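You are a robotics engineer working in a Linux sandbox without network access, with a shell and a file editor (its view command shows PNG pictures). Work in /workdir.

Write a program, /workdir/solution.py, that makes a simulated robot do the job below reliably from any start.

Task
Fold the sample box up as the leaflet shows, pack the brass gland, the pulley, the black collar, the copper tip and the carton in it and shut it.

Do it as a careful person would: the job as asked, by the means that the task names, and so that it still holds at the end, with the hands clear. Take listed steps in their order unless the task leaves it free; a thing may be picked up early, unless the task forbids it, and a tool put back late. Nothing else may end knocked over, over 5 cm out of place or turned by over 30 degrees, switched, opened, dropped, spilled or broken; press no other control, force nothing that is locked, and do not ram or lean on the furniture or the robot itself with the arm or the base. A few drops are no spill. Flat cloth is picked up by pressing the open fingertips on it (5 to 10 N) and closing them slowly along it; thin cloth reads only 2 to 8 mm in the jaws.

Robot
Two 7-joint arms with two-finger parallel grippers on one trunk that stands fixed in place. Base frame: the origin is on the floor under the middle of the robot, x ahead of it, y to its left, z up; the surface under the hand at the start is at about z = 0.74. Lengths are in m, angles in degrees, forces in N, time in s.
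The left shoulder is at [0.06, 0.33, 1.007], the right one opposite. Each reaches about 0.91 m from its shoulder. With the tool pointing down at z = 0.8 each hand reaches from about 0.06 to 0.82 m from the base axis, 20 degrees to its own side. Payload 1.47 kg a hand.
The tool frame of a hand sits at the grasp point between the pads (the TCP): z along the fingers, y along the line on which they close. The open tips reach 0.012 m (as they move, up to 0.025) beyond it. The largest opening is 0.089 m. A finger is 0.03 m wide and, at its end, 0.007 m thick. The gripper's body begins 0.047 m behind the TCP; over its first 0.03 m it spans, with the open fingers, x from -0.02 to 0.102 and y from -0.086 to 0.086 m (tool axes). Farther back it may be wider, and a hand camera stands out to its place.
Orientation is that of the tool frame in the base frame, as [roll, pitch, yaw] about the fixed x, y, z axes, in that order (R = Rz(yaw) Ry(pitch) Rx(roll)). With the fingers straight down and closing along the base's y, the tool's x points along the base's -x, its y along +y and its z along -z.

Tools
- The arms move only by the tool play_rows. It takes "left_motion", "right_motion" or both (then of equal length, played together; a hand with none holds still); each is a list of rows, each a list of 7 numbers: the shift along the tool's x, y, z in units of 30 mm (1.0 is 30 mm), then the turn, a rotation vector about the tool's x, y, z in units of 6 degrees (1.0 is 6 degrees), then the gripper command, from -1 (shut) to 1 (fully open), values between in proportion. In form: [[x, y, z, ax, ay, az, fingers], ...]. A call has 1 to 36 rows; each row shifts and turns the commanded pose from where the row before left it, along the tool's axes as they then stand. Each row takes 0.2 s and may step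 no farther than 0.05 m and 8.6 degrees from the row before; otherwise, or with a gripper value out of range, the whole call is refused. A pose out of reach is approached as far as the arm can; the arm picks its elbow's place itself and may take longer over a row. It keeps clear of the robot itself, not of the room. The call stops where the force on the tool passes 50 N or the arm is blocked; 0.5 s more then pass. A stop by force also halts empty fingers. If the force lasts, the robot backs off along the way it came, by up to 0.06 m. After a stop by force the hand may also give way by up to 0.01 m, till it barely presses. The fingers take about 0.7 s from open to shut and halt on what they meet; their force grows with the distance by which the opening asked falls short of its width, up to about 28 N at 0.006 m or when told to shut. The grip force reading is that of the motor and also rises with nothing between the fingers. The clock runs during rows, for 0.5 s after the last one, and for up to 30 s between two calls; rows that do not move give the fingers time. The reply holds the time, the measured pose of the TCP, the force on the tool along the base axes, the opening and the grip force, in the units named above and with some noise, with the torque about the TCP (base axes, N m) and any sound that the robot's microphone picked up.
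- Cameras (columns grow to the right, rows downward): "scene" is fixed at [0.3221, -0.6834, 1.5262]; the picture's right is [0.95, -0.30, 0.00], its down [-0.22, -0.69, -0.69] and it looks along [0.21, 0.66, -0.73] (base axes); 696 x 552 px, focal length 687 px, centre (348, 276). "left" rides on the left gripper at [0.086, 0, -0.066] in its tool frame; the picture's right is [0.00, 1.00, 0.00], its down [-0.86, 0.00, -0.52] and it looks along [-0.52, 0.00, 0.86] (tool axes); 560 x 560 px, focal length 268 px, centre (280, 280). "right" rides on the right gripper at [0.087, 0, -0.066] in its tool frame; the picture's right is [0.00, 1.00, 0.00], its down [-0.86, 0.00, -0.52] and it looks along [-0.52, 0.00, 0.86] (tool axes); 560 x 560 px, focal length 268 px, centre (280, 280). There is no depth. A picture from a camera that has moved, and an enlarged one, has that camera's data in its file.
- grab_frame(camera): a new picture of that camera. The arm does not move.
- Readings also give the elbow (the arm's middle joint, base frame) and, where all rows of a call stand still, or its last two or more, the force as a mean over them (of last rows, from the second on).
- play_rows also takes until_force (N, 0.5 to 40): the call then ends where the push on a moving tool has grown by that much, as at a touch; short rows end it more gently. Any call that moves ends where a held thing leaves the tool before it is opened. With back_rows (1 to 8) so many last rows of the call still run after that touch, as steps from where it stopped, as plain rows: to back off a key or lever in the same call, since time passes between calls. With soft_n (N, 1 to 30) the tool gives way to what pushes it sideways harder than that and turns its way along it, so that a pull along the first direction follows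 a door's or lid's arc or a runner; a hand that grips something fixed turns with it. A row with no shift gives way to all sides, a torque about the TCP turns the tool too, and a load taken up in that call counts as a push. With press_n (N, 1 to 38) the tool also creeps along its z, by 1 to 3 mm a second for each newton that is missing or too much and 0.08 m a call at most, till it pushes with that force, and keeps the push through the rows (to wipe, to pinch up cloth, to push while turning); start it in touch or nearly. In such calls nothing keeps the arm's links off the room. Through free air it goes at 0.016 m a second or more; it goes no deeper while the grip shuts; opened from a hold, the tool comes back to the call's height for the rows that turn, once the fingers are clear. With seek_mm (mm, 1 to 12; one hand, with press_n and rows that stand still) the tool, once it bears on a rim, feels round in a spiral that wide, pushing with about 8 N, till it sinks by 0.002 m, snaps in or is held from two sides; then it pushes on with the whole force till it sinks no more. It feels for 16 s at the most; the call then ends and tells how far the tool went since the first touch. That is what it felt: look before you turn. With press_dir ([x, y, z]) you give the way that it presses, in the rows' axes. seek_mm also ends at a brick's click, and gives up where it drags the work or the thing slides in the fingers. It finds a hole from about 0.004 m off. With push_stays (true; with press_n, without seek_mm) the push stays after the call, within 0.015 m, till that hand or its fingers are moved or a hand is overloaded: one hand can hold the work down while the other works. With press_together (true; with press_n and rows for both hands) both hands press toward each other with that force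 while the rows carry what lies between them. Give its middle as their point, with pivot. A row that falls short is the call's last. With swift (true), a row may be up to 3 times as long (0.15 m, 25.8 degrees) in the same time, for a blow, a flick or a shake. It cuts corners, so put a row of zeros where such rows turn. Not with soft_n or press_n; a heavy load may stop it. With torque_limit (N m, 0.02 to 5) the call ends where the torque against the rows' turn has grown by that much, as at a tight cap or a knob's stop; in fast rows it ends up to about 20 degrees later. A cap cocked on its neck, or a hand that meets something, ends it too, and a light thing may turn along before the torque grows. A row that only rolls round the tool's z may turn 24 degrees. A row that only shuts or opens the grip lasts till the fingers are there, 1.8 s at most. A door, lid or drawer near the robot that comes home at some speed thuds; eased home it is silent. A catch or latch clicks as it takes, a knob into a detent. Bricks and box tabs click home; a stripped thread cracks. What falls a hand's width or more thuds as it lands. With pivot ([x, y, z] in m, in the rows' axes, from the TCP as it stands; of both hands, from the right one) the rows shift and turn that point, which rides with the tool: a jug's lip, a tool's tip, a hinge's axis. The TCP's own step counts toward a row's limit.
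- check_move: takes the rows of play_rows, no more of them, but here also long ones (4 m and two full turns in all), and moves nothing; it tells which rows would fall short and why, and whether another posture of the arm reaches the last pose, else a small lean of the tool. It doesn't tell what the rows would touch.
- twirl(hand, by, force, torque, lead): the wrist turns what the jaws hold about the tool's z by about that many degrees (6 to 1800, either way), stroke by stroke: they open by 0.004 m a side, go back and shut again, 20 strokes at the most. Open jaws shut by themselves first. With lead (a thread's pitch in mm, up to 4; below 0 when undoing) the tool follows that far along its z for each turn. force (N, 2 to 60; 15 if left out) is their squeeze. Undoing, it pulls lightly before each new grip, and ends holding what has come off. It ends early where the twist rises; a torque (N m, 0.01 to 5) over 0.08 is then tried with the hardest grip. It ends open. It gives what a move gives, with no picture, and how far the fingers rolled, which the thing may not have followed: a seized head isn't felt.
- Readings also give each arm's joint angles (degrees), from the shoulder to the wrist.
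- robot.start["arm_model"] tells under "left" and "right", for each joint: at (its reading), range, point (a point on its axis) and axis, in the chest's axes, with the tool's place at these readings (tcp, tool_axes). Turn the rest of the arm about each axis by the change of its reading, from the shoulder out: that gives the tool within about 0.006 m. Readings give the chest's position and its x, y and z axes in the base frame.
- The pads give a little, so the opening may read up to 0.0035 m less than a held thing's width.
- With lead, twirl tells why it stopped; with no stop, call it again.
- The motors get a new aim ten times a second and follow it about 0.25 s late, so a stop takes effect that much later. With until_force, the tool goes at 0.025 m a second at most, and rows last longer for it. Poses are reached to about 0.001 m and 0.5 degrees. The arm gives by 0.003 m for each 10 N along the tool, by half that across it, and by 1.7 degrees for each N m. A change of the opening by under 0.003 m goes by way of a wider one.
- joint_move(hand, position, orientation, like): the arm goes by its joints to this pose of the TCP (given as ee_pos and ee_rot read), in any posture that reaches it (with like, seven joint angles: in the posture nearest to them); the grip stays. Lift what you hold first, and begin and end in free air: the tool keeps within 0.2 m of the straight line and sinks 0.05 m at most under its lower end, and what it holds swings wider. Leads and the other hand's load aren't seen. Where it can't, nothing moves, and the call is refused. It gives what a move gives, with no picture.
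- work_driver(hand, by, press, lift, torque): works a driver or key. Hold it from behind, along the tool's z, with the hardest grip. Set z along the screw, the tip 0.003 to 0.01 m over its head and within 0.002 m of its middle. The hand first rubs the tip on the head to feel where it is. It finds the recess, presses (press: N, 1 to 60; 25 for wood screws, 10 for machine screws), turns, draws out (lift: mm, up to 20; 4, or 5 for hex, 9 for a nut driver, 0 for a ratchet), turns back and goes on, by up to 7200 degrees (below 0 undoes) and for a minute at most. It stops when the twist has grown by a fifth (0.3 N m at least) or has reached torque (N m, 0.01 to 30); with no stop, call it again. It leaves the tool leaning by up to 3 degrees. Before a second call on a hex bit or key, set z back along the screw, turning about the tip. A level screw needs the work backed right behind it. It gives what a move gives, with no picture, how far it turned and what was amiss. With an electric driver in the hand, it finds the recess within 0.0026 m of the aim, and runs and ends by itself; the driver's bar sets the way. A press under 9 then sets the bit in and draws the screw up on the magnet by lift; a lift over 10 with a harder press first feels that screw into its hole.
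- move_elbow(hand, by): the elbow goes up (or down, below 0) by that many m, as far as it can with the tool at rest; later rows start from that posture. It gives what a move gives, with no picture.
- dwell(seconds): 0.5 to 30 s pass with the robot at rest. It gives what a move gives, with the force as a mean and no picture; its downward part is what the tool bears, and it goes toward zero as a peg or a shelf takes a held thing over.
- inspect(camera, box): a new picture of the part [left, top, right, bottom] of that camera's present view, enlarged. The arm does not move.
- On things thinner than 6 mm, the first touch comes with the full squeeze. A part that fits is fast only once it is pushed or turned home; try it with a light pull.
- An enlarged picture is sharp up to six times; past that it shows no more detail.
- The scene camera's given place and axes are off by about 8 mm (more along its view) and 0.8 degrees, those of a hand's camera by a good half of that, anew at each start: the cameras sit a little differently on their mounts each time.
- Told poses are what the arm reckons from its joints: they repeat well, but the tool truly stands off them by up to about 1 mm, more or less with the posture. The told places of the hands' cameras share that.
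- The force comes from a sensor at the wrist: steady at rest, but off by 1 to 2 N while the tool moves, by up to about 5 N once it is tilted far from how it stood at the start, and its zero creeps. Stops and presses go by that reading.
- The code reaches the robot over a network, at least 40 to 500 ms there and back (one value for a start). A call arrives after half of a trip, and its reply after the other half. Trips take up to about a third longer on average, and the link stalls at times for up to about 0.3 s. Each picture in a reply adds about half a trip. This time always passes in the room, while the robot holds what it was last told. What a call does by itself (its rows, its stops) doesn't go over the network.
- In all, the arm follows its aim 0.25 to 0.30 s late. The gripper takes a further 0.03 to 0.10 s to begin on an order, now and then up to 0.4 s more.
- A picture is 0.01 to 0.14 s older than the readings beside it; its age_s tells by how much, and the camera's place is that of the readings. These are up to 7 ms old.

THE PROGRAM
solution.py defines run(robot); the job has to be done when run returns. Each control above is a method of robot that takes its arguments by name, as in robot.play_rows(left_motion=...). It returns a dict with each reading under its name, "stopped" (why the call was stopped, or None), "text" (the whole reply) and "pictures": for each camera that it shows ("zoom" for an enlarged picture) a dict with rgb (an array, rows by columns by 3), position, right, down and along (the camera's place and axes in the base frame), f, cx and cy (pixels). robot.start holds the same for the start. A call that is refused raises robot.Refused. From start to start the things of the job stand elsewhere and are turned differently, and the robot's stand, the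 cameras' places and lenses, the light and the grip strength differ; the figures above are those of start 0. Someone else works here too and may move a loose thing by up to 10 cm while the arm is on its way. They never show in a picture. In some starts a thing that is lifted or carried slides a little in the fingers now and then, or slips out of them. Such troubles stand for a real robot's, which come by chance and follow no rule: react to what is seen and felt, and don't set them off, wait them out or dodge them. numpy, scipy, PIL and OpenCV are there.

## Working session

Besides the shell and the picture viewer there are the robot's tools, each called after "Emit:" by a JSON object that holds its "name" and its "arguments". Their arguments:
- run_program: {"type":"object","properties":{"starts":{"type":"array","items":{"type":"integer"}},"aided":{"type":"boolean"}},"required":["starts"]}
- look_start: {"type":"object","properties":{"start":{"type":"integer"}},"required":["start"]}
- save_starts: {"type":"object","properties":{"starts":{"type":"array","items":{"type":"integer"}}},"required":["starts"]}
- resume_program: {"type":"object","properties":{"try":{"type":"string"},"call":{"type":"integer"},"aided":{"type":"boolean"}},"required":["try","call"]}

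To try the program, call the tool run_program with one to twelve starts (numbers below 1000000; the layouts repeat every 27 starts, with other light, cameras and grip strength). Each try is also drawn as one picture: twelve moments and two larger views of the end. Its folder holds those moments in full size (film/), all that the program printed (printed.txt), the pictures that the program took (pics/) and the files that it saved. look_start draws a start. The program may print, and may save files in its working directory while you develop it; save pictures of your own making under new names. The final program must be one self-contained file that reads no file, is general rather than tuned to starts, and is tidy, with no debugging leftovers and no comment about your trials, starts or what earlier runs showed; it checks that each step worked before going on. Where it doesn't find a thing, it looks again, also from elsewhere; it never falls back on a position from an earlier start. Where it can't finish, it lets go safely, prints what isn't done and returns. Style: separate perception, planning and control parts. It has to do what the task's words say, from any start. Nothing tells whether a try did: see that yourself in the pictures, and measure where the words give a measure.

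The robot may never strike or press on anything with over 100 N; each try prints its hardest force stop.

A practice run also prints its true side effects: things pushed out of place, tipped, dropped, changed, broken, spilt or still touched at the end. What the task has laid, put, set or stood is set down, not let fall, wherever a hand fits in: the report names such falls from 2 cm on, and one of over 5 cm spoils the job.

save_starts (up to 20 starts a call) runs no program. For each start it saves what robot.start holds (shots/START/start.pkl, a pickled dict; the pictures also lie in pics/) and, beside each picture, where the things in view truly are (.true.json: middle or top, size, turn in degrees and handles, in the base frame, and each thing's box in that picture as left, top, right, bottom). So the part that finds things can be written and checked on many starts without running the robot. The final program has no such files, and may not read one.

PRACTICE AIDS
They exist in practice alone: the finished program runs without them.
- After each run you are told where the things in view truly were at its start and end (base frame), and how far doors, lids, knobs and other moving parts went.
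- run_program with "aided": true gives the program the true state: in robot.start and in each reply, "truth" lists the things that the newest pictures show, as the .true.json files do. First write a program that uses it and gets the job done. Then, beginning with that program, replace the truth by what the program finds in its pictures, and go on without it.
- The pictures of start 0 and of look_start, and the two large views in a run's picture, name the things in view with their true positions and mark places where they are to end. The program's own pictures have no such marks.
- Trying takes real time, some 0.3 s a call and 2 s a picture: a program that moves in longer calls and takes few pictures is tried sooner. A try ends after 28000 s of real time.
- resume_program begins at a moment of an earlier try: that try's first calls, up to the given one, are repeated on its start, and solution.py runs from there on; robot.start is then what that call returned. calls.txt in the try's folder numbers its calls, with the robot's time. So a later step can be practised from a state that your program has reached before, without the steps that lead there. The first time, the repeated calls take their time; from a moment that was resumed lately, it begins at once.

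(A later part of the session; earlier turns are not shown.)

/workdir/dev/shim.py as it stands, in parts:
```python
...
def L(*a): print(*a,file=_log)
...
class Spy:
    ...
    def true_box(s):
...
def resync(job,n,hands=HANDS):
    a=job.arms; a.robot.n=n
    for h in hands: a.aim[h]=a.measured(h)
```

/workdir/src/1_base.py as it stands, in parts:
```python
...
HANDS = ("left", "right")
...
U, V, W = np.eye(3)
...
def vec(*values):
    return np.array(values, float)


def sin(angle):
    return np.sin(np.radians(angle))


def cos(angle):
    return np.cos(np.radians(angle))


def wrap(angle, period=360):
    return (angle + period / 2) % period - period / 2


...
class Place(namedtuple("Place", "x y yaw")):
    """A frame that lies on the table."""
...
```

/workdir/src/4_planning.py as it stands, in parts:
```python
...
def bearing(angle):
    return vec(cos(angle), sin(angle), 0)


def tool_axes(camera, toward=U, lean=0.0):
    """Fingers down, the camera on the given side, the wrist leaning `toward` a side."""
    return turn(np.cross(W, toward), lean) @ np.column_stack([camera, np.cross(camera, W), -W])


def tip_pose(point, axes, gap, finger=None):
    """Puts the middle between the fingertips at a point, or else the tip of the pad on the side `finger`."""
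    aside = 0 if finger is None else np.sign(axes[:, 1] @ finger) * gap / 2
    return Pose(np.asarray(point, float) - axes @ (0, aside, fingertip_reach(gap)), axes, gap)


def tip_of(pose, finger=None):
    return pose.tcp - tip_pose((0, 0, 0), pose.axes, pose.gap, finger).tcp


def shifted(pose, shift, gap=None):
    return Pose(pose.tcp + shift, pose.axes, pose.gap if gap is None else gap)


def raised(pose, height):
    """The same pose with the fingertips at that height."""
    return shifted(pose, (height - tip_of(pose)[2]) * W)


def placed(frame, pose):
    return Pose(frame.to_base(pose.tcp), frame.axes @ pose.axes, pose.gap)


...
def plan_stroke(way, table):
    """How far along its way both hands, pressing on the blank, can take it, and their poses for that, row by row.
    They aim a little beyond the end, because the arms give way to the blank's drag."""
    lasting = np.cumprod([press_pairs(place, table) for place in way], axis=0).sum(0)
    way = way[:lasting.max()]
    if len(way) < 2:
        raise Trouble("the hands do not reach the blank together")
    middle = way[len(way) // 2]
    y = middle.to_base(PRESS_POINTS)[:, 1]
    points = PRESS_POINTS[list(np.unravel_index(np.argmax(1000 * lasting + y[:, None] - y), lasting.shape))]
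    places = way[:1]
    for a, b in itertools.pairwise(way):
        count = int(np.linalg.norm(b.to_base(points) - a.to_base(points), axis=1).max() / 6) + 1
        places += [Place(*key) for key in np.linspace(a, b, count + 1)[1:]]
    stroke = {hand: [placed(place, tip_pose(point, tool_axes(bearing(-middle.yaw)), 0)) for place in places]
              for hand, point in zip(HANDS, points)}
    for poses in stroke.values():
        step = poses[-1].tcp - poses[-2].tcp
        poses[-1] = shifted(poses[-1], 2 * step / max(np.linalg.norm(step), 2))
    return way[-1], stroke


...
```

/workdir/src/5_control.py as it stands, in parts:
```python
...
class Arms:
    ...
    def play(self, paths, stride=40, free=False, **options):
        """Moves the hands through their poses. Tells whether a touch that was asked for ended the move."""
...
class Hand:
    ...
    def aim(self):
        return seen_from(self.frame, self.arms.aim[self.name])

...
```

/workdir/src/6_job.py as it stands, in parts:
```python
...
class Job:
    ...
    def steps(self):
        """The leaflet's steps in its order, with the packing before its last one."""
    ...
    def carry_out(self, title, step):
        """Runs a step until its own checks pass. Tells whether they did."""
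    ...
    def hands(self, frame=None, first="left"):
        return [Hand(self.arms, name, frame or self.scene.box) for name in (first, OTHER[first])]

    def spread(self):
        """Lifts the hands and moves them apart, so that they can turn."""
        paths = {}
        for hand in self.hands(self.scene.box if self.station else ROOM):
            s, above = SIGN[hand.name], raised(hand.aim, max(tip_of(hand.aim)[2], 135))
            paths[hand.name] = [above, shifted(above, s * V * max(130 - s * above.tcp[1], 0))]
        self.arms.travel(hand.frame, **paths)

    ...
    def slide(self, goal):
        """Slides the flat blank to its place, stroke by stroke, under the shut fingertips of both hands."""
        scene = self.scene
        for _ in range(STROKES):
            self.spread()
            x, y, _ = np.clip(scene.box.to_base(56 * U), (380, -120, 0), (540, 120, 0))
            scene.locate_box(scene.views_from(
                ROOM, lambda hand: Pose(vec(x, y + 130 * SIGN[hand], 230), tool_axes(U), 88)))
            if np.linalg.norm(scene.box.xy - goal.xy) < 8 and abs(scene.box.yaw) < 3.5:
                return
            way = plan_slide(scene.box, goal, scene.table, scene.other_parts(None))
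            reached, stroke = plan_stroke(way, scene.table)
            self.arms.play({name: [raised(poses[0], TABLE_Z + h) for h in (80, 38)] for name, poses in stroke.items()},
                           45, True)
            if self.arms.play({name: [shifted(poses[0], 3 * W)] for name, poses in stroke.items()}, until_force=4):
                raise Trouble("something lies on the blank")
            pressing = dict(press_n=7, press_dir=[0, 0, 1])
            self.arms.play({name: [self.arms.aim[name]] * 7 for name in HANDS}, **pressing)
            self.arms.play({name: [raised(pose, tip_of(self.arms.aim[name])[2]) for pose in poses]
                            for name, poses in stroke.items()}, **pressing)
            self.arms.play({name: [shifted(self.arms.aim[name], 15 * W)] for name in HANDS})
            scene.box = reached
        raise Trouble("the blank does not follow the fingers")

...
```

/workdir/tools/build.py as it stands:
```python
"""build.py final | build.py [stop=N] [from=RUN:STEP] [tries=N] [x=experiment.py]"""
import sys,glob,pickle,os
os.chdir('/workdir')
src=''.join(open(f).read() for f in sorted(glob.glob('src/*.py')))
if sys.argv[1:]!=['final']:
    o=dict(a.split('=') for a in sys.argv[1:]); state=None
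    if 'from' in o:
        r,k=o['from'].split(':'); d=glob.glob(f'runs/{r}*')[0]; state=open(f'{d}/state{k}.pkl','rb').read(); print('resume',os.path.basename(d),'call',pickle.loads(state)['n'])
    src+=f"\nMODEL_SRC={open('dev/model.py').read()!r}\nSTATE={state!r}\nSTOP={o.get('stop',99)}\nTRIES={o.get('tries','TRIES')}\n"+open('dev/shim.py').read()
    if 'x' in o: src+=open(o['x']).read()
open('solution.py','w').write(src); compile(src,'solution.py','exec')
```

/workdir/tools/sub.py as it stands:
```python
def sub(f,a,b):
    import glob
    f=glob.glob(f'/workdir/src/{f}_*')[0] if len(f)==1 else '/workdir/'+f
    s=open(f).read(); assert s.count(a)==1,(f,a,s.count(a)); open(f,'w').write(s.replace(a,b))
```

```bash
cd /workdir && for r in 090_start17 093_start14 093_start15 093_start16 090_start14; do echo $r; sed -n '/^## 1 /,/^## 2 /p' runs/$r/log.txt | grep -E "P18|P7|FIT" | cut -c1-150; done
```

```text
090_start17
   FIT True a [0.69, 0.69] [552.7 115.7 175.2] {}  box(-2,3;-0.3)
81 174s L(523,224,2)g0.0 F(-6,2,16) R(585,7,2)g0.0 F(-8,-3,19)  P18  box(-3,2;-0.1)  
82 175s L(526,224,3)g0.0 R(588,8,3)g0.0 stopped in row 3 (left hand): the force on the tool passed its limit at 50 N (the readings P18  box(-7,1;0.7) 
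   FIT True a [0.7, 0.7] [559.  116.6 175.8] {}  box(-1,2;0.0)
95 200s L(528,225,2)g0.0 F(-6,2,18) R(593,8,3)g0.0 F(-5,-5,19)  P18  box(-3,2;0.0)  
96 208s L(672,196,2)g0.0 F(-2,8,17) R(548,19,3)g0.0 F(7,-5,18)  P18  box(-50,1;-46.0)  
97 211s L(676,171,2)g0.0 F(-2,3,17) R(497,41,3)g0.0 F(9,-5,18)  P18  box(-37,6;-59.7)  
   FIT True a [0.62, 0.62] [588.9 108.3 115.3] {}  box(-1,0;-0.2)
105 226s L(472,252,2)g0.0 F(-6,2,18) R(614,-33,3)g0.0 F(-6,-3,18)  P18  box(-2,-0;0.6)  
106 234s L(658,219,2)g0.0 F(-7,4,18) J[7,41,4,93,-4,46,-11] R(443,-13,3)g0.0 F(5,-5,18)  P18  box(-43,32;-61.5)  
107 237s L(711,169,2)g0.0 F(-9,5,19) R(420,46,2)g0.0 F(5,-2,15)  P18  box(-43,38;-84.2)  
   FIT True a [0.69, 0.69] [570.8  54.3  31.2] {}  box(-0,-3;-0.1)
115 251s L(551,165,2)g0.0 F(-6,3,18) R(593,-57,3)g0.0 F(-6,-4,18)  P18  box(1,-3;0.0)  
116 258s L(592,301,2)g0.0 F(-4,8,18) R(524,86,3)g0.0 F(7,-8,21)  P18  box(56,120;-27.1)  
117 264s L(609,163,2)g0.0 F(-1,3,16) R(527,-38,3)g0.0 F(-1,10,17)  P18  box(2,13;-30.2)  
   FIT True a [0.7, 0.7] [562.4  66.7   1.8] {}  box(0,-3;-0.0)
   FIT True a [0.79] [564.1  66.2   1.9] {}  box(-1,-2;0.1)
093_start14
   FIT True a [0.78] [551.7 -89.3  -2.7] {}  box(0,-1;-0.1)
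57 103s L(517,18,3)g0.0 F(-2,2,6) R(587,-198,3)g0.0 F(-2,-1,7)  P7  box(0,-1;0.2)  
58 108s L(525,106,3)g0.0 F(0,-3,7) R(604,-104,3)g0.0 F(-0,-3,7)  P7  box(11,77;1.6)  
   FIT True a [0.85] [565.3 -11.6  -1.2] {}  box(1,-0;0.2)
66 119s L(528,95,3)g0.0 F(-3,2,7) R(523,-116,3)g0.0 F(-3,-1,8)  P7  box(1,-0;0.2)  
67 120s L(525,106,3)g0.0 F(1,-2,5) R(525,-105,3)g0.0 F(-0,-2,6)  P7  box(0,10;1.0)  
   FIT True a [0.79] [564.8  -1.2  -0.3] {}  box(0,0;-0.0)
   FIT True a [0.83] [565.   -1.6  -0.4] {}  box(-0,1;0.2)
093_start15
   FIT True a [0.91] [568.3 -81.5  22.1] {}  box(1,0;-0.3)
52 97s L(566,32,3)g0.0 F(-3,2,8) R(572,-196,3)g0.0 F(-2,-2,7)  P7  box(2,-0;-0.2)  
53 101s L(605,106,3)g0.0 F(-3,-3,9) R(524,-105,3)g0.0 F(1,-3,7)  P7  box(27,64;-18.3)  
   FIT True a [0.93] [567.9 -11.4   3.9] {}  box(1,1;0.1)
61 114s L(522,92,3)g0.0 F(-2,2,8) R(535,-120,3)g0.0 F(-3,-1,7)  P7  box(1,0;0.1)  
62 115s L(526,106,3)g0.0 F(0,-3,6) R(525,-105,3)g0.0 F(1,-2,7)  P7  box(-0,10;-3.0)  
   FIT True a [0.91] [565.7  -1.2   0.5] {}  box(1,1;-0.4)
   FIT True a [0.74] [566.3  -1.4   0.4] {}  box(1,1;-0.3)
093_start16
   FIT True a [0.95] [559.5  76.4  19.7] {}  box(1,1;-0.4)
58 107s L(562,189,4)g0.0 F(-3,2,6) R(558,-37,3)g0.0 F(-2,-2,6)  P7  box(1,1;-0.3)  
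59 113s L(501,185,4)g0.0 F(1,1,8) R(419,-26,3)g0.0 F(2,-0,8)  P7  box(-68,27;-11.9)  
   FIT True a [0.94] [484.2  77.5   7.9] {}  box(1,1;-0.2)
67 124s L(430,177,3)g0.0 F(-2,2,7) R(459,-32,3)g0.0 F(-1,-1,6)  P7  box(1,1;-0.1)  
68 127s L(421,186,3)g0.0 F(1,-1,5) R(420,-25,3)g0.0 F(2,0,6)  P7  box(-18,7;-6.1)  
   FIT True a [0.94] [465.   80.2   1.7] {}  box(0,2;-0.1)
   FIT True a [0.61, 0.61] [463.2  80.    1.6] {}  box(2,2;0.0)
090_start14
   FIT True a [0.76] [551.4 -89.5  -2.7] {}  box(1,-0;-0.1)
68 118s L(517,18,3)g0.0 F(-5,5,17) R(588,-197,3)g0.0 F(-6,-3,18)  P18  box(2,-0;0.1)  
69 121s L(524,61,3)g0.0 R(600,-157,3)g0.0 stopped in row 12 (right hand): the force on the tool passed its limit at 50 N (the readin P18  box(10,39;1.
   FIT True a [0.09, 0.76] [562.9 -51.3  -1.6] {}  box(0,0;0.4)
78 136s L(527,55,2)g0.0 F(-6,5,18) R(602,-158,3)g0.0 F(-6,-3,18)  P18  box(1,0;0.4)  
79 139s L(529,102,3)g0.0 F(-1,-6,20) R(611,-108,3)g0.0 F(-2,-9,19)  P18  box(6,45;1.7)  
   FIT True a [0.78] [565.9  -1.    0. ] {}  box(0,0;0.1)
   FIT True a [0.85] [566.2  -1.4  -0.1] {}  box(-0,0;0.2)
```

```bash
cd /workdir && cat dev/x8.py; sed -n 55,72p runs/092_start15/log.txt | cut -c1-140; grep -n "^## " runs/093_start1[4-7]/log.txt
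```

```text
def experiment(job):
    a=job.arms; resync(job,45); a.force_zero={h:np.zeros(3) for h in HANDS}
    base={h:a.aim[h] for h in HANDS}; n={}
    for k in range(44):
        F=(18,8)[k//2%2]; P=dict(press_n=F,press_dir=[0,0,1]); sg=(1,-1)[k%2]
        try:
            a.play({h:[a.aim[h]]*4 for h in HANDS},**P)
            a.play({h:[shifted(a.aim[h],(34-34*cos(t),sg*34*sin(t),0)) for t in range(10,361,10)] for h in HANDS},7,**P)
            n.setdefault(F,[]).append(0)
        except Trouble as t: n.setdefault(F,[]).append(1); L('STOP',F,t,re.findall('stops so far.*',a.reply['text']))
        a.play({h:[raised(a.aim[h],752)] for h in HANDS})
        tb=a.robot.true_box(); d=vec(*(vec(568,-81)-tb.xy),0)
        a.play({h:[raised(shifted(base[h],-d),746)] for h in HANDS},45,True)
        if np.linalg.norm(d)>25:
            a.play({h:[a.aim[h]]*4 for h in HANDS},**P); 
            try: a.play({h:[shifted(a.aim[h],d)] for h in HANDS},6,**P)
            except Trouble as t: L('STOP2',F,t)
            a.play({h:[raised(a.aim[h],752)] for h in HANDS}); a.play({h:[base[h]] for h in HANDS},45,True)
    print(n)
96 204s L(565,32,8)g0.0 R(571,-194,10)g0.0    box(7,-3;-2.5)  
97 205s L(573,31,6)g0.0 R(578,-196,5)g0.0    box(7,-3;-2.5)  
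98 206s L(574,31,3)g0.0 F(-4,3,10) R(579,-196,3)g0.0 F(-4,-1,10)  P8  box(8,-4;-2.6)  
99 214s L(573,26,3)g0.0 F(0,-3,9) R(580,-200,3)g0.0 F(-0,-4,7)  P8  box(9,-11;-2.5)  
100 216s L(574,31,13)g0.0 R(579,-195,13)g0.0    box(9,-8;-2.5)  
101 217s L(578,27,8)g0.0 R(582,-199,7)g0.0    box(9,-8;-2.5)  
102 219s L(579,27,3)g0.0 F(-3,2,10) R(583,-199,3)g0.0 F(-2,0,9)  P8  box(10,-9;-2.5)  
103 227s L(580,29,3)g0.0 F(-1,4,9) R(583,-196,3)g0.0 F(0,3,9)  P8  box(14,-10;-2.8)  
104 228s L(578,27,12)g0.0 R(582,-199,13)g0.0    box(13,-11;-2.7)  
105 230s L(582,26,7)g0.0 R(587,-201,7)g0.0    box(13,-11;-2.7)  
106 231s L(583,25,3)g0.0 F(-8,5,18) R(588,-201,3)g0.0 F(-7,-1,18)  P18  box(14,-13;-2.8)  
107 239s L(587,17,3)g0.0 F(2,-7,17) R(593,-207,3)g0.0 F(1,-7,19)  P18  box(16,-22;-2.6)  
108 240s L(581,26,4)g0.0 R(587,-200,9)g0.0    box(15,-16;-2.8)  
109 241s L(586,22,6)g0.0 R(592,-204,6)g0.0    box(15,-16;-2.8)  
110 243s L(588,21,3)g0.0 F(-7,5,19) R(593,-205,3)g0.0 F(-7,0,20)  P18  box(16,-17;-2.6)  
111 245s L(603,-3,3)g0.0 R(606,-228,3)g0.0 F(-0,-0,2) stopped in row 7 (right hand): the force on the tool passed its limit at 50 N (the rea
STOP 18 stopped in row 7 (right hand): the force on the tool passed its limit at 50 N (the readings are from after the stop); the commanded 
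112 246s L(603,-3,11)g0.0 R(606,-227,11)g0.0    box(21,-45;-3.3)  
runs/093_start14/log.txt:1:## 0 find the blank and the parts (resume at call 0)
runs/093_start14/log.txt:13:## 1 make room to fold (resume at call 10)
runs/093_start14/log.txt:77:## 2 end (resume at call 78)
runs/093_start15/log.txt:1:## 0 find the blank and the parts (resume at call 0)
runs/093_start15/log.txt:17:## 1 make room to fold (resume at call 14)
runs/093_start15/log.txt:72:## 2 end (resume at call 73)
runs/093_start16/log.txt:1:## 0 find the blank and the parts (resume at call 0)
runs/093_start16/log.txt:17:## 1 make room to fold (resume at call 14)
runs/093_start16/log.txt:78:## 2 end (resume at call 79)
runs/093_start17/log.txt:1:## 0 find the blank and the parts (resume at call 0)
runs/093_start17/log.txt:18:## 1 make room to fold (resume at call 15)
runs/093_start17/log.txt:167:## 2 end (resume at call 175)
```

```bash
cd /workdir && cat > dev/x9.py <<'EOF'
def experiment(job):
    a=job.arms
    for st in job.steps()[:2]: job.carry_out(*st)
    goal=job.stations[0].place; res={}
    variants={'flat12':(12,0,0,0),'flat18':(18,0,0,0),'leanU':(16,8,0,0),'leanV':(16,0,8,0),'open':(16,0,0,30)}
    pts={'left':vec(-40,106,3),'right':vec(-40,-106,3)}
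    job.spread()
    for k in range(25):
        name=list(variants)[k%5]; F,lu,lv,gap=variants[name]
        axes=tool_axes(U,-U if lu else V,lu or lv); P=dict(press_n=F,press_dir=(-W@axes).tolist())
        tb=a.robot.true_box(); tb=tb._replace(yaw=wrap(tb.yaw)); target=Place(goal.x,goal.y,-10 if tb.yaw>0 else 10)
        def pose(h,place,z): return raised(placed(place,tip_pose(pts[h],axes,gap)),z)
        a.play({h:[pose(h,tb,z) for z in (max(tip_of(a.aim[h])[2],755),755,748)] for h in HANDS},45,True)
        r=res.setdefault(name,dict(follow=[],stops=0,rows=0))
        try:
            a.play({h:[a.aim[h]]*7 for h in HANDS},**P)
            z={h:tip_of(a.aim[h])[2] for h in HANDS}
            a.play({h:[pose(h,Place(*key),z[h]) for key in np.linspace(tb,target,11)[1:]] for h in HANDS},**P)
            r['follow'].append(round(wrap(a.robot.true_box().yaw-tb.yaw)/(target.yaw-tb.yaw),2)); r['rows']+=10
            a.play({h:[shifted(a.aim[h],(-30+30*cos(t),30*sin(t),0)) for t in range(10,361,10)] for h in HANDS},7,**P); r['rows']+=36
        except Trouble as t: r['stops']+=1; L('STOP',name,str(t)[:40])
        a.play({h:[raised(a.aim[h],755)] for h in HANDS})
    for n,r in res.items(): L('RES',n,r)
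EOF
python3 tools/build.py x=dev/x9.py
```

```text
(no output)
```

Emit:
{"name": "run_program", "arguments": {"starts": [14,15,17], "aided": true}}

```text
start 14: the program ran to its end; ended at 529 s after 208 calls; force stops 1, the hardest at 50 N; side effects: none; picture: runs/094_start14/film.png
truly, at the start (base frame, m): sample box middle [0.552, -0.09, 0.741], turned -93.0 degrees; brass gland middle [0.752, 0.133, 0.753], turned -163.0 degrees; sample box inside top [0.554, -0.09, 0.743], turned -93.0 degrees; pulley middle [0.466, 0.223, 0.75], turned 106.0 degrees; black collar middle [0.573, 0.113, 0.749], turned -172.0 degrees; copper tip middle [0.573, -0.375, 0.755], turned 29.0 degrees; carton middle [0.681, -0.414, 0.751], turned 13.0 degrees; sample box left front ear middle [0.463, 0.024, 0.741], turned to -0.0 degrees (shut 90.0, open 0.0); sample box right front ear middle [0.453, -0.194, 0.741], turned to -0.0 degrees (shut 90.0, open 0.0); sample box left side middle [0.557, 0.019, 0.741], turned to 0.0 degrees (shut 90.0, open 0.0); sample box wall top middle [0.435, -0.084, 0.741], turned to -0.0 degrees (shut 90.0, open 0.0); sample box inner wall middle [0.409, -0.083, 0.741], turned to 0.0 degrees (shut 90.0, open 0.0); sample box front wall middle [0.46, -0.085, 0.741], turned to -0.0 degrees (shut 90.0, open 0.0); sample box right side middle [0.547, -0.199, 0.741], turned to 0.0 degrees (shut 90.0, open 0.0); sample box left back ear middle [0.648, 0.015, 0.741], turned to 0.0 degrees (shut 90.0, open 0.0); sample box right back ear middle [0.638, -0.203, 0.741], turned to 0.0 degrees (shut 90.0, open 0.0)
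truly, at the end (base frame, m): sample box middle [0.568, 0.0, 0.742], turned -81.0 degrees; brass gland middle [0.656, 0.257, 0.753], turned -163.0 degrees; sample box inside top [0.569, 0.001, 0.743], turned -81.0 degrees; pulley middle [0.467, 0.258, 0.75], turned 106.0 degrees; black collar middle [0.566, 0.297, 0.749], turned -170.0 degrees; copper tip middle [0.573, -0.375, 0.755], turned 29.0 degrees; carton middle [0.681, -0.414, 0.751], turned 13.0 degrees; sample box right side middle [0.586, -0.107, 0.741], turned to -0.0 degrees (shut 90.0, open 0.0); sample box left side middle [0.55, 0.108, 0.741], turned to -0.0 degrees (shut 90.0, open 0.0); sample box left front ear middle [0.457, 0.093, 0.742], turned to 1.2 degrees (shut 90.0, open 0.0); sample box right front ear middle [0.493, -0.123, 0.742], turned to 0.9 degrees (shut 90.0, open 0.0); sample box front wall middle [0.477, -0.015, 0.742], turned to 0.1 degrees (shut 90.0, open 0.0); sample box wall top middle [0.452, -0.019, 0.742], turned to -0.0 degrees (shut 90.0, open 0.0); sample box right back ear middle [0.675, -0.092, 0.742], turned to 1.1 degrees (shut 90.0, open 0.0); sample box left back ear middle [0.64, 0.123, 0.742], turned to 1.2 degrees (shut 90.0, open 0.0); sample box inner wall middle [0.426, -0.023, 0.742], turned to -0.0 degrees (shut 90.0, open 0.0)
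truly, parts that move: sample box left front ear turns from 90 (shut) to 0 (open) degrees: -0 at the start, -0 to 1.2 on the way, 1.2 at the end; sample box right front ear turns from 90 (shut) to 0 (open) degrees: -0 at the start, -0 to 1.2 on the way, 0.9 at the end; sample box left side turns from 90 (shut) to 0 (open) degrees: 0 at the start, -0.1 to 0 on the way, -0 at the end; sample box wall top turns from 90 (shut) to 0 (open) degrees: -0 at the start, -0 to -0 on the way, -0 at the end; sample box inner wall turns from 90 (shut) to 0 (open) degrees: 0 at the start, 0 to 0 on the way, -0 at the end; sample box front wall turns from 90 (shut) to 0 (open) degrees: -0 at the start, -0 to 0.1 on the way, 0.1 at the end; sample box right side turns from 90 (shut) to 0 (open) degrees: 0 at the start, -0.1 to 0 on the way, -0 at the end; sample box left back ear turns from 90 (shut) to 0 (open) degrees: 0 at the start, 0 to 1.3 on the way, 1.2 at the end

start 15: the program ran to its end; ended at 516 s after 204 calls; force stops 2, the hardest at 50 N; side effects: none; picture: runs/094_start15/film.png
truly, at the start (base frame, m): sample box middle [0.569, -0.081, 0.741], turned -68.0 degrees; brass gland middle [0.564, 0.169, 0.753], turned 125.0 degrees; sample box inside top [0.571, -0.08, 0.743], turned -68.0 degrees; pulley middle [0.579, 0.268, 0.75], turned -42.0 degrees; black collar middle [0.738, 0.188, 0.749], turned -22.0 degrees; copper tip middle [0.72, -0.325, 0.755], turned 10.0 degrees; carton middle [0.613, -0.263, 0.751], turned -141.0 degrees; sample box inner wall middle [0.436, -0.134, 0.741], turned to 0.0 degrees (shut 90.0, open 0.0); sample box wall top middle [0.46, -0.124, 0.741], turned to -0.0 degrees (shut 90.0, open 0.0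); sample box front wall middle [0.484, -0.115, 0.741], turned to -0.0 degrees (shut 90.0, open 0.0); sample box right front ear middle [0.522, -0.217, 0.741], turned to -0.0 degrees (shut 90.0, open 0.0); sample box left front ear middle [0.441, -0.015, 0.741], turned to -0.0 degrees (shut 90.0, open 0.0); sample box right side middle [0.61, -0.182, 0.741], turned to 0.0 degrees (shut 90.0, open 0.0); sample box left side middle [0.529, 0.021, 0.741], turned to 0.0 degrees (shut 90.0, open 0.0); sample box left back ear middle [0.613, 0.054, 0.741], turned to 0.0 degrees (shut 90.0, open 0.0); sample box back wall middle [0.654, -0.047, 0.741], turned to -0.0 degrees (shut 90.0, open 0.0)
truly, at the end (base frame, m): sample box middle [0.573, -0.001, 0.742], turned -81.0 degrees; brass gland middle [0.477, 0.259, 0.753], turned 128.0 degrees; sample box inside top [0.574, -0.001, 0.743], turned -81.0 degrees; pulley middle [0.579, 0.268, 0.75], turned -42.0 degrees; black collar middle [0.656, 0.339, 0.749], turned -22.0 degrees; copper tip middle [0.72, -0.325, 0.755], turned 10.0 degrees; carton middle [0.613, -0.263, 0.751], turned -141.0 degrees; sample box left front ear middle [0.462, 0.092, 0.742], turned to 1.2 degrees (shut 90.0, open 0.0); sample box right side middle [0.589, -0.109, 0.742], turned to -0.0 degrees (shut 90.0, open 0.0); sample box right front ear middle [0.496, -0.124, 0.742], turned to 0.9 degrees (shut 90.0, open 0.0); sample box left side middle [0.556, 0.106, 0.742], turned to 0.0 degrees (shut 90.0, open 0.0); sample box front wall middle [0.482, -0.016, 0.742], turned to 0.1 degrees (shut 90.0, open 0.0); sample box wall top middle [0.456, -0.02, 0.742], turned to -0.0 degrees (shut 90.0, open 0.0); sample box inner wall middle [0.431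, -0.024, 0.742], turned to -0.0 degrees (shut 90.0, open 0.0); sample box left back ear middle [0.646, 0.12, 0.742], turned to 1.2 degrees (shut 90.0, open 0.0); sample box back wall middle [0.663, 0.013, 0.742], turned to -0.0 degrees (shut 90.0, open 0.0)
truly, parts that move: sample box inner wall turns from 90 (shut) to 0 (open) degrees: 0 at the start, 0 to 0 on the way, -0 at the end; sample box wall top turns from 90 (shut) to 0 (open) degrees: -0 at the start, -0 to -0 on the way, -0 at the end; sample box front wall turns from 90 (shut) to 0 (open) degrees: -0 at the start, -0 to 0.2 on the way, 0.1 at the end; sample box right front ear turns from 90 (shut) to 0 (open) degrees: -0 at the start, -0 to 0.9 on the way, 0.9 at the end; sample box left front ear turns from 90 (shut) to 0 (open) degrees: -0 at the start, -0 to 1.2 on the way, 1.2 at the end; sample box right side turns from 90 (shut) to 0 (open) degrees: 0 at the start, -0.1 to 0 on the way, -0 at the end; sample box left side turns from 90 (shut) to 0 (open) degrees: 0 at the start, -0.1 to 0.1 on the way, 0 at the end; sample box left back ear turns from 90 (shut) to 0 (open) degrees: 0 at the start, 0 to 1.4 on the way, 1.2 at the end

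start 17: the program ran to its end; ended at 761 s after 316 calls; force stops 1, the hardest at 50 N; side effects: none; picture: runs/094_start17/film.png
truly, at the start (base frame, m): sample box middle [0.554, 0.112, 0.741], turned 85.0 degrees; brass gland middle [0.532, 0.376, 0.753], turned -179.0 degrees; sample box inside top [0.553, 0.112, 0.743], turned 85.0 degrees; pulley middle [0.519, 0.296, 0.75], turned 164.0 degrees; black collar middle [0.793, 0.331, 0.749], turned -133.0 degrees; copper tip middle [0.527, -0.159, 0.755], turned 169.0 degrees; carton middle [0.646, -0.045, 0.751], turned -166.0 degrees; sample box left side middle [0.544, 0.003, 0.741], turned to -0.0 degrees (shut 90.0, open 0.0); sample box left front ear middle [0.638, -0.005, 0.741], turned to -0.0 degrees (shut 90.0, open 0.0); sample box left back ear middle [0.454, 0.012, 0.741], turned to 0.0 degrees (shut 90.0, open 0.0); sample box right back ear middle [0.473, 0.229, 0.741], turned to 0.0 degrees (shut 90.0, open 0.0); sample box right lid wing middle [0.383, 0.227, 0.741], turned to 0.0 degrees (shut 90.0, open 0.0); sample box front wall middle [0.646, 0.104, 0.741], turned to -0.0 degrees (shut 90.0, open 0.0); sample box right side middle [0.564, 0.221, 0.741], turned to -0.0 degrees (shut 90.0, open 0.0); sample box wall top middle [0.671, 0.102, 0.741], turned to 0.0 degrees (shut 90.0, open 0.0); sample box back wall middle [0.463, 0.12, 0.741], turned to -0.0 degrees (shut 90.0, open 0.0)
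truly, at the end (base frame, m): sample box middle [0.572, 0.06, 0.741], turned -99.0 degrees; brass gland middle [0.554, 0.493, 0.753], turned -178.0 degrees; sample box inside top [0.573, 0.059, 0.743], turned -99.0 degrees; pulley middle [0.453, 0.452, 0.75], turned 165.0 degrees; black collar middle [0.642, 0.464, 0.749], turned -134.0 degrees; copper tip middle [0.527, -0.159, 0.755], turned 169.0 degrees; carton middle [0.603, 0.573, 0.751], turned -166.0 degrees; sample box right front ear middle [0.461, -0.033, 0.742], turned to 1.2 degrees (shut 90.0, open 0.0); sample box left side middle [0.589, 0.167, 0.742], turned to 0.0 degrees (shut 90.0, open 0.0); sample box left front ear middle [0.496, 0.182, 0.742], turned to 1.0 degrees (shut 90.0, open 0.0); sample box right side middle [0.554, -0.048, 0.742], turned to 0.0 degrees (shut 90.0, open 0.0); sample box front wall middle [0.481, 0.074, 0.742], turned to 0.1 degrees (shut 90.0, open 0.0); sample box wall top middle [0.455, 0.078, 0.742], turned to -0.0 degrees (shut 90.0, open 0.0); sample box left back ear middle [0.679, 0.153, 0.742], turned to 1.2 degrees (shut 90.0, open 0.0); sample box right back ear middle [0.644, -0.063, 0.742], turned to 1.1 degrees (shut 90.0, open 0.0); sample box inner wall middle [0.43, 0.082, 0.742], turned to -0.0 degrees (shut 90.0, open 0.0)
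truly, parts that move: sample box left side turns from 90 (shut) to 0 (open) degrees: -0 at the start, -0.1 to 0.1 on the way, 0 at the end; sample box left front ear turns from 90 (shut) to 0 (open) degrees: -0 at the start, -0 to 1.4 on the way, 1 at the end; sample box left back ear turns from 90 (shut) to 0 (open) degrees: 0 at the start, 0 to 1.4 on the way, 1.2 at the end; sample box right back ear turns from 90 (shut) to 0 (open) degrees: 0 at the start, 0 to 1.4 on the way, 1.1 at the end; sample box right lid wing turns from 90 (shut) to 0 (open) degrees: 0 at the start, 0 to 0.1 on the way, 0.1 at the end; sample box front wall turns from 90 (shut) to 0 (open) degrees: -0 at the start, -0 to 0.1 on the way, 0.1 at the end; sample box right side turns from 90 (shut) to 0 (open) degrees: -0 at the start, -0.1 to 0.2 on the way, 0 at the end; sample box wall top turns from 90 (shut) to 0 (open) degrees: 0 at the start, -0.1 to 0 on the way, -0 at the end
make room to fold: the blank does not follow the fingers
```

```bash
cd /workdir && grep -h -E "RES|Trace|Error" runs/094*/log.txt | sed 's/np.float64//g'
```

```text
RES flat12 {'follow': [(0.77), (0.8), (0.81), (0.78), (0.78)], 'stops': 0, 'rows': 230}
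RES flat18 {'follow': [(0.83), (0.82), (0.83), (0.81), (0.84)], 'stops': 0, 'rows': 230}
RES leanU {'follow': [(0.84), (0.84), (0.85), (0.85), (0.85)], 'stops': 0, 'rows': 230}
RES leanV {'follow': [(0.8), (0.8), (0.83), (0.8), (0.83)], 'stops': 0, 'rows': 230}
RES open {'follow': [(0.83), (0.85), (0.79), (0.84), (0.84)], 'stops': 1, 'rows': 194}
RES flat12 {'follow': [(0.74), (0.83), (0.84), (0.84), (0.82)], 'stops': 0, 'rows': 230}
RES flat18 {'follow': [(0.84), (0.84), (0.83), (0.83), (0.83)], 'stops': 0, 'rows': 230}
RES leanU {'follow': [(0.91), (0.84), (0.84), (0.85), (0.88)], 'stops': 0, 'rows': 230}
RES leanV {'follow': [(0.84), (0.84), (0.8), (0.8), (0.81)], 'stops': 0, 'rows': 230}
RES open {'follow': [(0.83), (0.79), (0.85), (0.83)], 'stops': 2, 'rows': 148}
RES flat12 {'follow': [(0.64), (0.83), (0.88), (0.83), (0.83)], 'stops': 0, 'rows': 230}
RES flat18 {'follow': [(0.81), (0.82), (0.84), (0.83), (0.8)], 'stops': 0, 'rows': 230}
RES leanU {'follow': [(0.85), (0.85), (0.89), (0.86), (0.86)], 'stops': 0, 'rows': 230}
RES leanV {'follow': [(0.81), (0.8), (0.84), (0.79), (0.8)], 'stops': 0, 'rows': 230}
RES open {'follow': [(0.79), (0.84), (0.83), (0.83), (0.84)], 'stops': 1, 'rows': 194}
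```

```bash
cd /workdir && cat > dev/x9.py <<'EOF'
def experiment(job):
    a=job.arms; resync(job,73); a.force_zero={h:np.zeros(3) for h in HANDS}
    goal=Place(565,0,0); res={}
    variants={'flat12':(12,0,0,0),'flat18':(18,0,0,0),'leanU':(16,8,0,0)}
    job.spread()
    for k in range(45):
        name=list(variants)[k%3]; F,lu,lv,gap=variants[name]; u=(40,-40)[k//3%2]; rot=(0,22,-35)[k//6%3]
        pts={'left':vec(u,106,3),'right':vec(-u,-106,3)}
        axes=tool_axes(bearing(rot),-bearing(rot) if lu else V,lu or lv); P=dict(press_n=F,press_dir=(-W@axes).tolist())
        tb=a.robot.true_box(); tb=tb._replace(yaw=wrap(tb.yaw)); target=Place(goal.x,goal.y,-10 if tb.yaw>0 else 10)
        def pose(h,place,z): return raised(placed(place,tip_pose(pts[h],axes,gap)),z)
        a.play({h:[pose(h,tb,z) for z in (max(tip_of(a.aim[h])[2],755),755,748)] for h in HANDS},45,True)
        r=res.setdefault(name,dict(follow=[],stops=0,rows=0))
        try:
            a.play({h:[a.aim[h]]*7 for h in HANDS},**P)
            z={h:tip_of(a.aim[h])[2] for h in HANDS}
            a.play({h:[pose(h,Place(*key),z[h]) for key in np.linspace(tb,target,11)[1:]] for h in HANDS},**P)
            r['follow'].append(round(wrap(a.robot.true_box().yaw-tb.yaw)/(target.yaw-tb.yaw),2)); r['rows']+=10
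            a.play({h:[shifted(a.aim[h],(-30+30*cos(t),30*sin(t),0)) for t in range(10,361,10)] for h in HANDS},7,**P); r['rows']+=36
        except Trouble as t: r['stops']+=1; L('STOP',name,u,rot,str(t)[:40])
        a.play({h:[raised(a.aim[h],755)] for h in HANDS})
    for n,r in res.items(): L('RES',n,r)
EOF
sed -n '120,200p' dev/shim.py; python3 tools/build.py x=dev/x9.py from=093_start15:2
```

```text
        except Exception: L(traceback.format_exc()); raise
        if k==0 and ok: L('   table',vec(*job.scene.table[:4]),'stations',[vec(*s.place) for s in job.stations],'obst',[(o.min(0),o.max(0)) for o in job.scene.table.obstacles])
        if not ok: print('FAILED at',k,steps[k][0]); break
    else: _dump(job,k+1); L(f'## {k+1} end (resume at call {spy.n})'); print('reached',k+1)
    if STOP>len(steps): job.leave()
def snap(job,name,pt=(0,0,30),size=260,cam='scene'):
    from PIL import Image
    r=job.arms.robot; p=r.grab_frame(camera=cam)['pictures'][cam] if cam!='scene' or 'scene' not in _last else _last['scene']; _last[cam]=p
    q=(job.scene.box.to_base(pt)/1000-p['position'])@np.array([p['right'],p['down'],p['along']]).T; c=vec(p['cx'],p['cy'])+p['f']*q[:2]/q[2]; h=p['f']*size/2000/q[2]
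    z=r.inspect(camera=cam,box=[int(np.clip(x,0,550 if cam!="scene" or i%2 else 690)) for i,x in enumerate((c[0]-h,c[1]-h,c[0]+h,c[1]+h))])['pictures']['zoom']; Image.fromarray(z['rgb']).save(name+'.png')
def resync(job,n,hands=HANDS):
    a=job.arms; a.robot.n=n
    for h in hands: a.aim[h]=a.measured(h)
resume 093_start15 call 73
```

Emit:
{"name": "resume_program", "arguments": {"try": "093_start15", "call": 73, "aided": true}}

```text
start 15: the program ran to its end; ended at 771 s after 223 calls; force stops 13, the hardest at 50 N; side effects: none; picture: runs/095_start15/film.png
truly, at the start (base frame, m): sample box middle [0.569, -0.081, 0.741], turned -68.0 degrees; brass gland middle [0.564, 0.169, 0.753], turned 125.0 degrees; sample box inside top [0.571, -0.08, 0.743], turned -68.0 degrees; pulley middle [0.579, 0.268, 0.75], turned -42.0 degrees; black collar middle [0.738, 0.188, 0.749], turned -22.0 degrees; copper tip middle [0.72, -0.325, 0.755], turned 10.0 degrees; carton middle [0.613, -0.263, 0.751], turned -141.0 degrees; sample box inner wall middle [0.436, -0.134, 0.741], turned to 0.0 degrees (shut 90.0, open 0.0); sample box wall top middle [0.46, -0.124, 0.741], turned to -0.0 degrees (shut 90.0, open 0.0); sample box front wall middle [0.484, -0.115, 0.741], turned to -0.0 degrees (shut 90.0, open 0.0); sample box right front ear middle [0.522, -0.217, 0.741], turned to -0.0 degrees (shut 90.0, open 0.0); sample box left front ear middle [0.441, -0.015, 0.741], turned to -0.0 degrees (shut 90.0, open 0.0); sample box right side middle [0.61, -0.182, 0.741], turned to 0.0 degrees (shut 90.0, open 0.0); sample box left side middle [0.529, 0.021, 0.741], turned to 0.0 degrees (shut 90.0, open 0.0); sample box left back ear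 middle [0.613, 0.054, 0.741], turned to 0.0 degrees (shut 90.0, open 0.0); sample box back wall middle [0.654, -0.047, 0.741], turned to -0.0 degrees (shut 90.0, open 0.0)
truly, at the end (base frame, m): sample box middle [0.528, -0.027, 0.742], turned -101.0 degrees; brass gland middle [0.477, 0.255, 0.753], turned 125.0 degrees; sample box inside top [0.53, -0.027, 0.743], turned -101.0 degrees; pulley middle [0.579, 0.268, 0.75], turned -42.0 degrees; black collar middle [0.658, 0.336, 0.749], turned -22.0 degrees; copper tip middle [0.72, -0.325, 0.755], turned 10.0 degrees; carton middle [0.613, -0.263, 0.751], turned -141.0 degrees; sample box left side middle [0.548, 0.081, 0.742], turned to 0.0 degrees (shut 90.0, open 0.0); sample box right front ear middle [0.416, -0.116, 0.742], turned to 1.3 degrees (shut 90.0, open 0.0); sample box right side middle [0.508, -0.134, 0.742], turned to -0.0 degrees (shut 90.0, open 0.0); sample box left back ear middle [0.638, 0.064, 0.742], turned to 1.3 degrees (shut 90.0, open 0.0); sample box front wall middle [0.438, -0.01, 0.742], turned to 0.3 degrees (shut 90.0, open 0.0); sample box back wall middle [0.619, -0.043, 0.742], turned to -0.0 degrees (shut 90.0, open 0.0); sample box wall top middle [0.413, -0.005, 0.742], turned to -0.1 degrees (shut 90.0, open 0.0); sample box left front ear middle [0.456, 0.098, 0.742], turned to 1.1 degrees (shut 90.0, open 0.0); sample box right back ear middle [0.598, -0.15, 0.742], turned to 1.2 degrees (shut 90.0, open 0.0)
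truly, parts that move: sample box inner wall turns from 90 (shut) to 0 (open) degrees: 0 at the start, 0 to 0 on the way, -0 at the end; sample box wall top turns from 90 (shut) to 0 (open) degrees: -0 at the start, -0.1 to -0 on the way, -0.1 at the end; sample box front wall turns from 90 (shut) to 0 (open) degrees: -0 at the start, -0 to 1 on the way, 0.3 at the end; sample box right front ear turns from 90 (shut) to 0 (open) degrees: -0 at the start, -0 to 1.4 on the way, 1.3 at the end; sample box left front ear turns from 90 (shut) to 0 (open) degrees: -0 at the start, -0 to 1.4 on the way, 1.1 at the end; sample box right side turns from 90 (shut) to 0 (open) degrees: 0 at the start, -0.1 to 0 on the way, -0 at the end; sample box left side turns from 90 (shut) to 0 (open) degrees: 0 at the start, -0.1 to 0 on the way, 0 at the end; sample box left back ear turns from 90 (shut) to 0 (open) degrees: 0 at the start, 0 to 1.5 on the way, 1.3 at the end
```

```bash
cd /workdir && grep -h -E "RES|Trace|Error|STOP" runs/095*/log.txt | sed 's/np.float64//g'
```

```text
STOP flat18 40 0 stopped in row 5 (right hand): the force
STOP flat18 -40 0 stopped in row 4 (left hand): the force 
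STOP flat18 40 22 stopped in row 30 (left hand): the force
STOP flat12 -40 22 stopped in row 23 (left hand): the force
STOP flat18 -40 22 stopped in row 31 (left hand): the force
STOP flat18 -40 -35 stopped in row 19 (left hand): the force
STOP flat18 40 0 stopped in row 6 (right hand): the force
STOP leanU -40 0 stopped in row 16 (left hand): the force
STOP leanU 40 22 stopped in row 5 (right hand): the force
STOP flat18 40 0 stopped in row 10 (right hand): the forc
STOP flat18 -40 0 stopped in row 11 (left hand): the force
STOP flat18 40 22 stopped in row 28 (right hand): the forc
STOP leanU 40 22 stopped in row 27 (right hand): the forc
RES flat12 {'follow': [(0.77), (0.84), (0.8), (0.8), (0.79), (0.82), (0.82), (0.73), (0.71), (0.82), (0.79), (0.85), (0.8), (0.81), (0.84)], 'stops': 1, 'rows': 654}
RES flat18 {'follow': [(0.74), (0.74), (0.74), (0.72), (0.76), (0.76), (0.81), (0.85), (0.8), (0.78), (0.8), (0.77), (0.72)], 'stops': 9, 'rows': 346}
RES leanU {'follow': [(0.81), (0.75), (0.9), (0.8), (0.84), (0.93), (0.74), (0.79), (0.77), (0.86), (0.82), (0.76), (0.89), (0.92)], 'stops': 3, 'rows': 572}
```

```bash
cd /workdir && cat > /tmp/e.py <<'EOF'
exec(open('/workdir/tools/sub.py').read())
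sub('4', '2 * step / max(np.linalg.norm(step), 2)', '5 * step / max(np.linalg.norm(step), 2.5)')
sub('6', 'press_n=7,', 'press_n=12,')
sub('6', '''            self.arms.play({name: [raised(pose, tip_of(self.arms.aim[name])[2]) for pose in poses]
                            for name, poses in stroke.items()}, **pressing)
''', '''            with suppress(Trouble):
                self.arms.play({name: [raised(pose, tip_of(self.arms.aim[name])[2]) for pose in poses]
                                for name, poses in stroke.items()}, **pressing)
''')
sub('6', '''stroke by stroke, under the shut fingertips of both hands."""''', '''stroke by stroke, under the shut fingertips of both hands.
        A stroke may fall short or be stopped: the look before the next one tells how far the blank has come."""''')
EOF
python3 /tmp/e.py; awk 'length>120{print FILENAME": "FNR}' src/* ; cat src/2_models.py | head -100
```

```text
# ======================================================================================================
# Models of the box, the parts and the gripper: each is a list of convex solids
# ======================================================================================================

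CARD = 3.0
Panel = namedtuple("Panel", "parent hinge outward outlines")


def box_panels():
    """The blank, panel by panel: the panel it hangs on, a point of the crease, the way it extends."""
    panels = {
        "floor": Panel(None, None, None, [rectangle(-69.1, 69.2, -86.6, 86.6)]),
        "front wall": Panel("floor", -69.1 * U, -U, [rectangle(-114, -69.1, -87.7, 87.7)]),
        "wall top": Panel("front wall", -114 * U, -U, [rectangle(-120.8, -114, -85, 85)]),
        "inner wall": Panel("wall top", -120.8 * U, -U, [
            [(-120.8, -83.6), (-120.8, 83.6), (-163.2, 80.6), (-163.2, -80.6)],
            rectangle(-166.2, -160, 32, 63), rectangle(-166.2, -160, -63, -32)]),
        "back wall": Panel("floor", 69.2 * U, U, [rectangle(69.2, 114.3, -86.2, 86.2)]),
        "lid": Panel("back wall", 114.3 * U, U, [rectangle(114.3, 242.6, -82.5, 82.5)]),
        "flap": Panel("lid", 242.6 * U, U, [[(242.6, -77), (242.6, 77), (278.1, 65.3), (278.1, -65.3)]]),
    }
    for side, s in SIGN.items():
        def mirrored(outline):
            return [[(u, s * v) for u, v in outline]]
        panels[side + " side"] = Panel("floor", s * 86.6 * V, s * V, mirrored(rectangle(-66.1, 66.1, 86.6, 131.2)))
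        panels[side + " front ear"] = Panel(side + " side", -65.6 * U, -U, mirrored(
            [(-65.6, 89.5), (-123.8, 89.5), (-123.8, 119), (-104.3, 129), (-65.6, 129)]))
        panels[side + " back ear"] = Panel(side + " side", 65.7 * U, U, mirrored(
            [(65.7, 89.5), (118, 89.5), (118, 119), (98.3, 129), (65.7, 129)]))
        panels[side + " wing"] = Panel("lid", s * 81.6 * V, s * V, mirrored(
            [(120.3, 81.6), (121.6, 88.5), (126.7, 96.2), (134.8, 103.5), (146, 110.7), (160.7, 118.5),
             (220.7, 118.5), (234.5, 81.6)]))
    return panels


PANELS = box_panels()


def box_solids(folds):
    """The solids of each panel in the box frame, with the creases at the given angles."""
    frames, solids = {}, {}
    for name, panel in PANELS.items():
        axes, shift = frames.get(panel.parent, (np.eye(3), np.zeros(3)))
        if folds.get(name):
            hinge, bend = panel.hinge + CARD / 2 * W, turn(np.cross(panel.outward, W), folds[name])
            axes, shift = axes @ bend, shift + axes @ (hinge - bend @ hinge)
        frames[name] = axes, shift
        solids[name] = [prism(outline, 0, CARD) @ axes.T + shift for outline in panel.outlines]
    return solids


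def joined(solids):
    return [solid for group in solids.values() for solid in group]


# face: height of the face that shows its outline from above. stub, bore: diameters of what stands on it and of
# the hole in it. width: between the jaws, along the part's own y.
# period: the turn after which it looks the same. tint: log red/green, log blue/green, range of log brightness.
Part = namedtuple("Part", "outline face stub bore width height period tint")
PARTS = {
    "pulley": Part(disc(48), 20, 0, 8, 48, 20, 0, (0.0, 0.0, 0.1, 0.9)),
    "carton": Part(rectangle(-29, 29, -18, 18), 22, 0, 0, 36, 22, 180, (-0.28, 0.36, -0.7, -0.1)),
    "black collar": Part(disc(38), 18, 0, 22, 38, 18, 0, (0.0, 0.0, -1.3, -0.2)),
    "brass gland": Part(disc(37, 6), 12, 24, 0, 32, 26, 60, (0.22, -0.72, -0.6, 0.5)),
    "copper tip": Part(disc(28), 20, 12, 0, 28, 30, 0, (0.55, -0.46, -0.8, 0.3)),
}


def part_solids(name, place, floor=0.0):
    part = PARTS[name]
    solids = [prism(part.outline, floor, floor + part.face)]
    if part.stub:
        solids.append(prism(disc(part.stub), floor, floor + part.height))
    return [place.to_base(solid) for solid in solids]


def fingertip_reach(gap):
    """How far the fingertips stand beyond the TCP: the fingers swing on 55 mm links."""
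    return np.sqrt(55 ** 2 - (gap / 2 - 9) ** 2) - 29.9


def gripper_solids(gap):
    """The fingers, their links and the gripper's body in the tool frame."""
    def block(xs, ys, zs):
        return np.array(list(itertools.product(xs, ys, zs)), float)
    tip, half = fingertip_reach(gap), gap / 2
    solids = [block((-38, 38), (-50, 50), (-47, -100))]
    for s in (-1, 1):
        knuckle = block((-14, 14), (s * (half + 4), s * (half + 44)), (tip - 58, tip - 70))
        solids.append(np.vstack([block((-15, 15), (s * half, s * (half + 6)), (tip, tip - 42)),
                                 block((-11, 11), (s * half, s * (half + 13)), (tip - 9,)), knuckle]))
        solids.append(np.vstack([knuckle, block((-14, 14), (s * 14, s * 48), (-78, -98))]))
    return solids
```

```bash
cd /workdir && rm -rf keep/src_v3 && cp -r src keep/src_v3 && python3 tools/build.py
```

```text
(no output)
```

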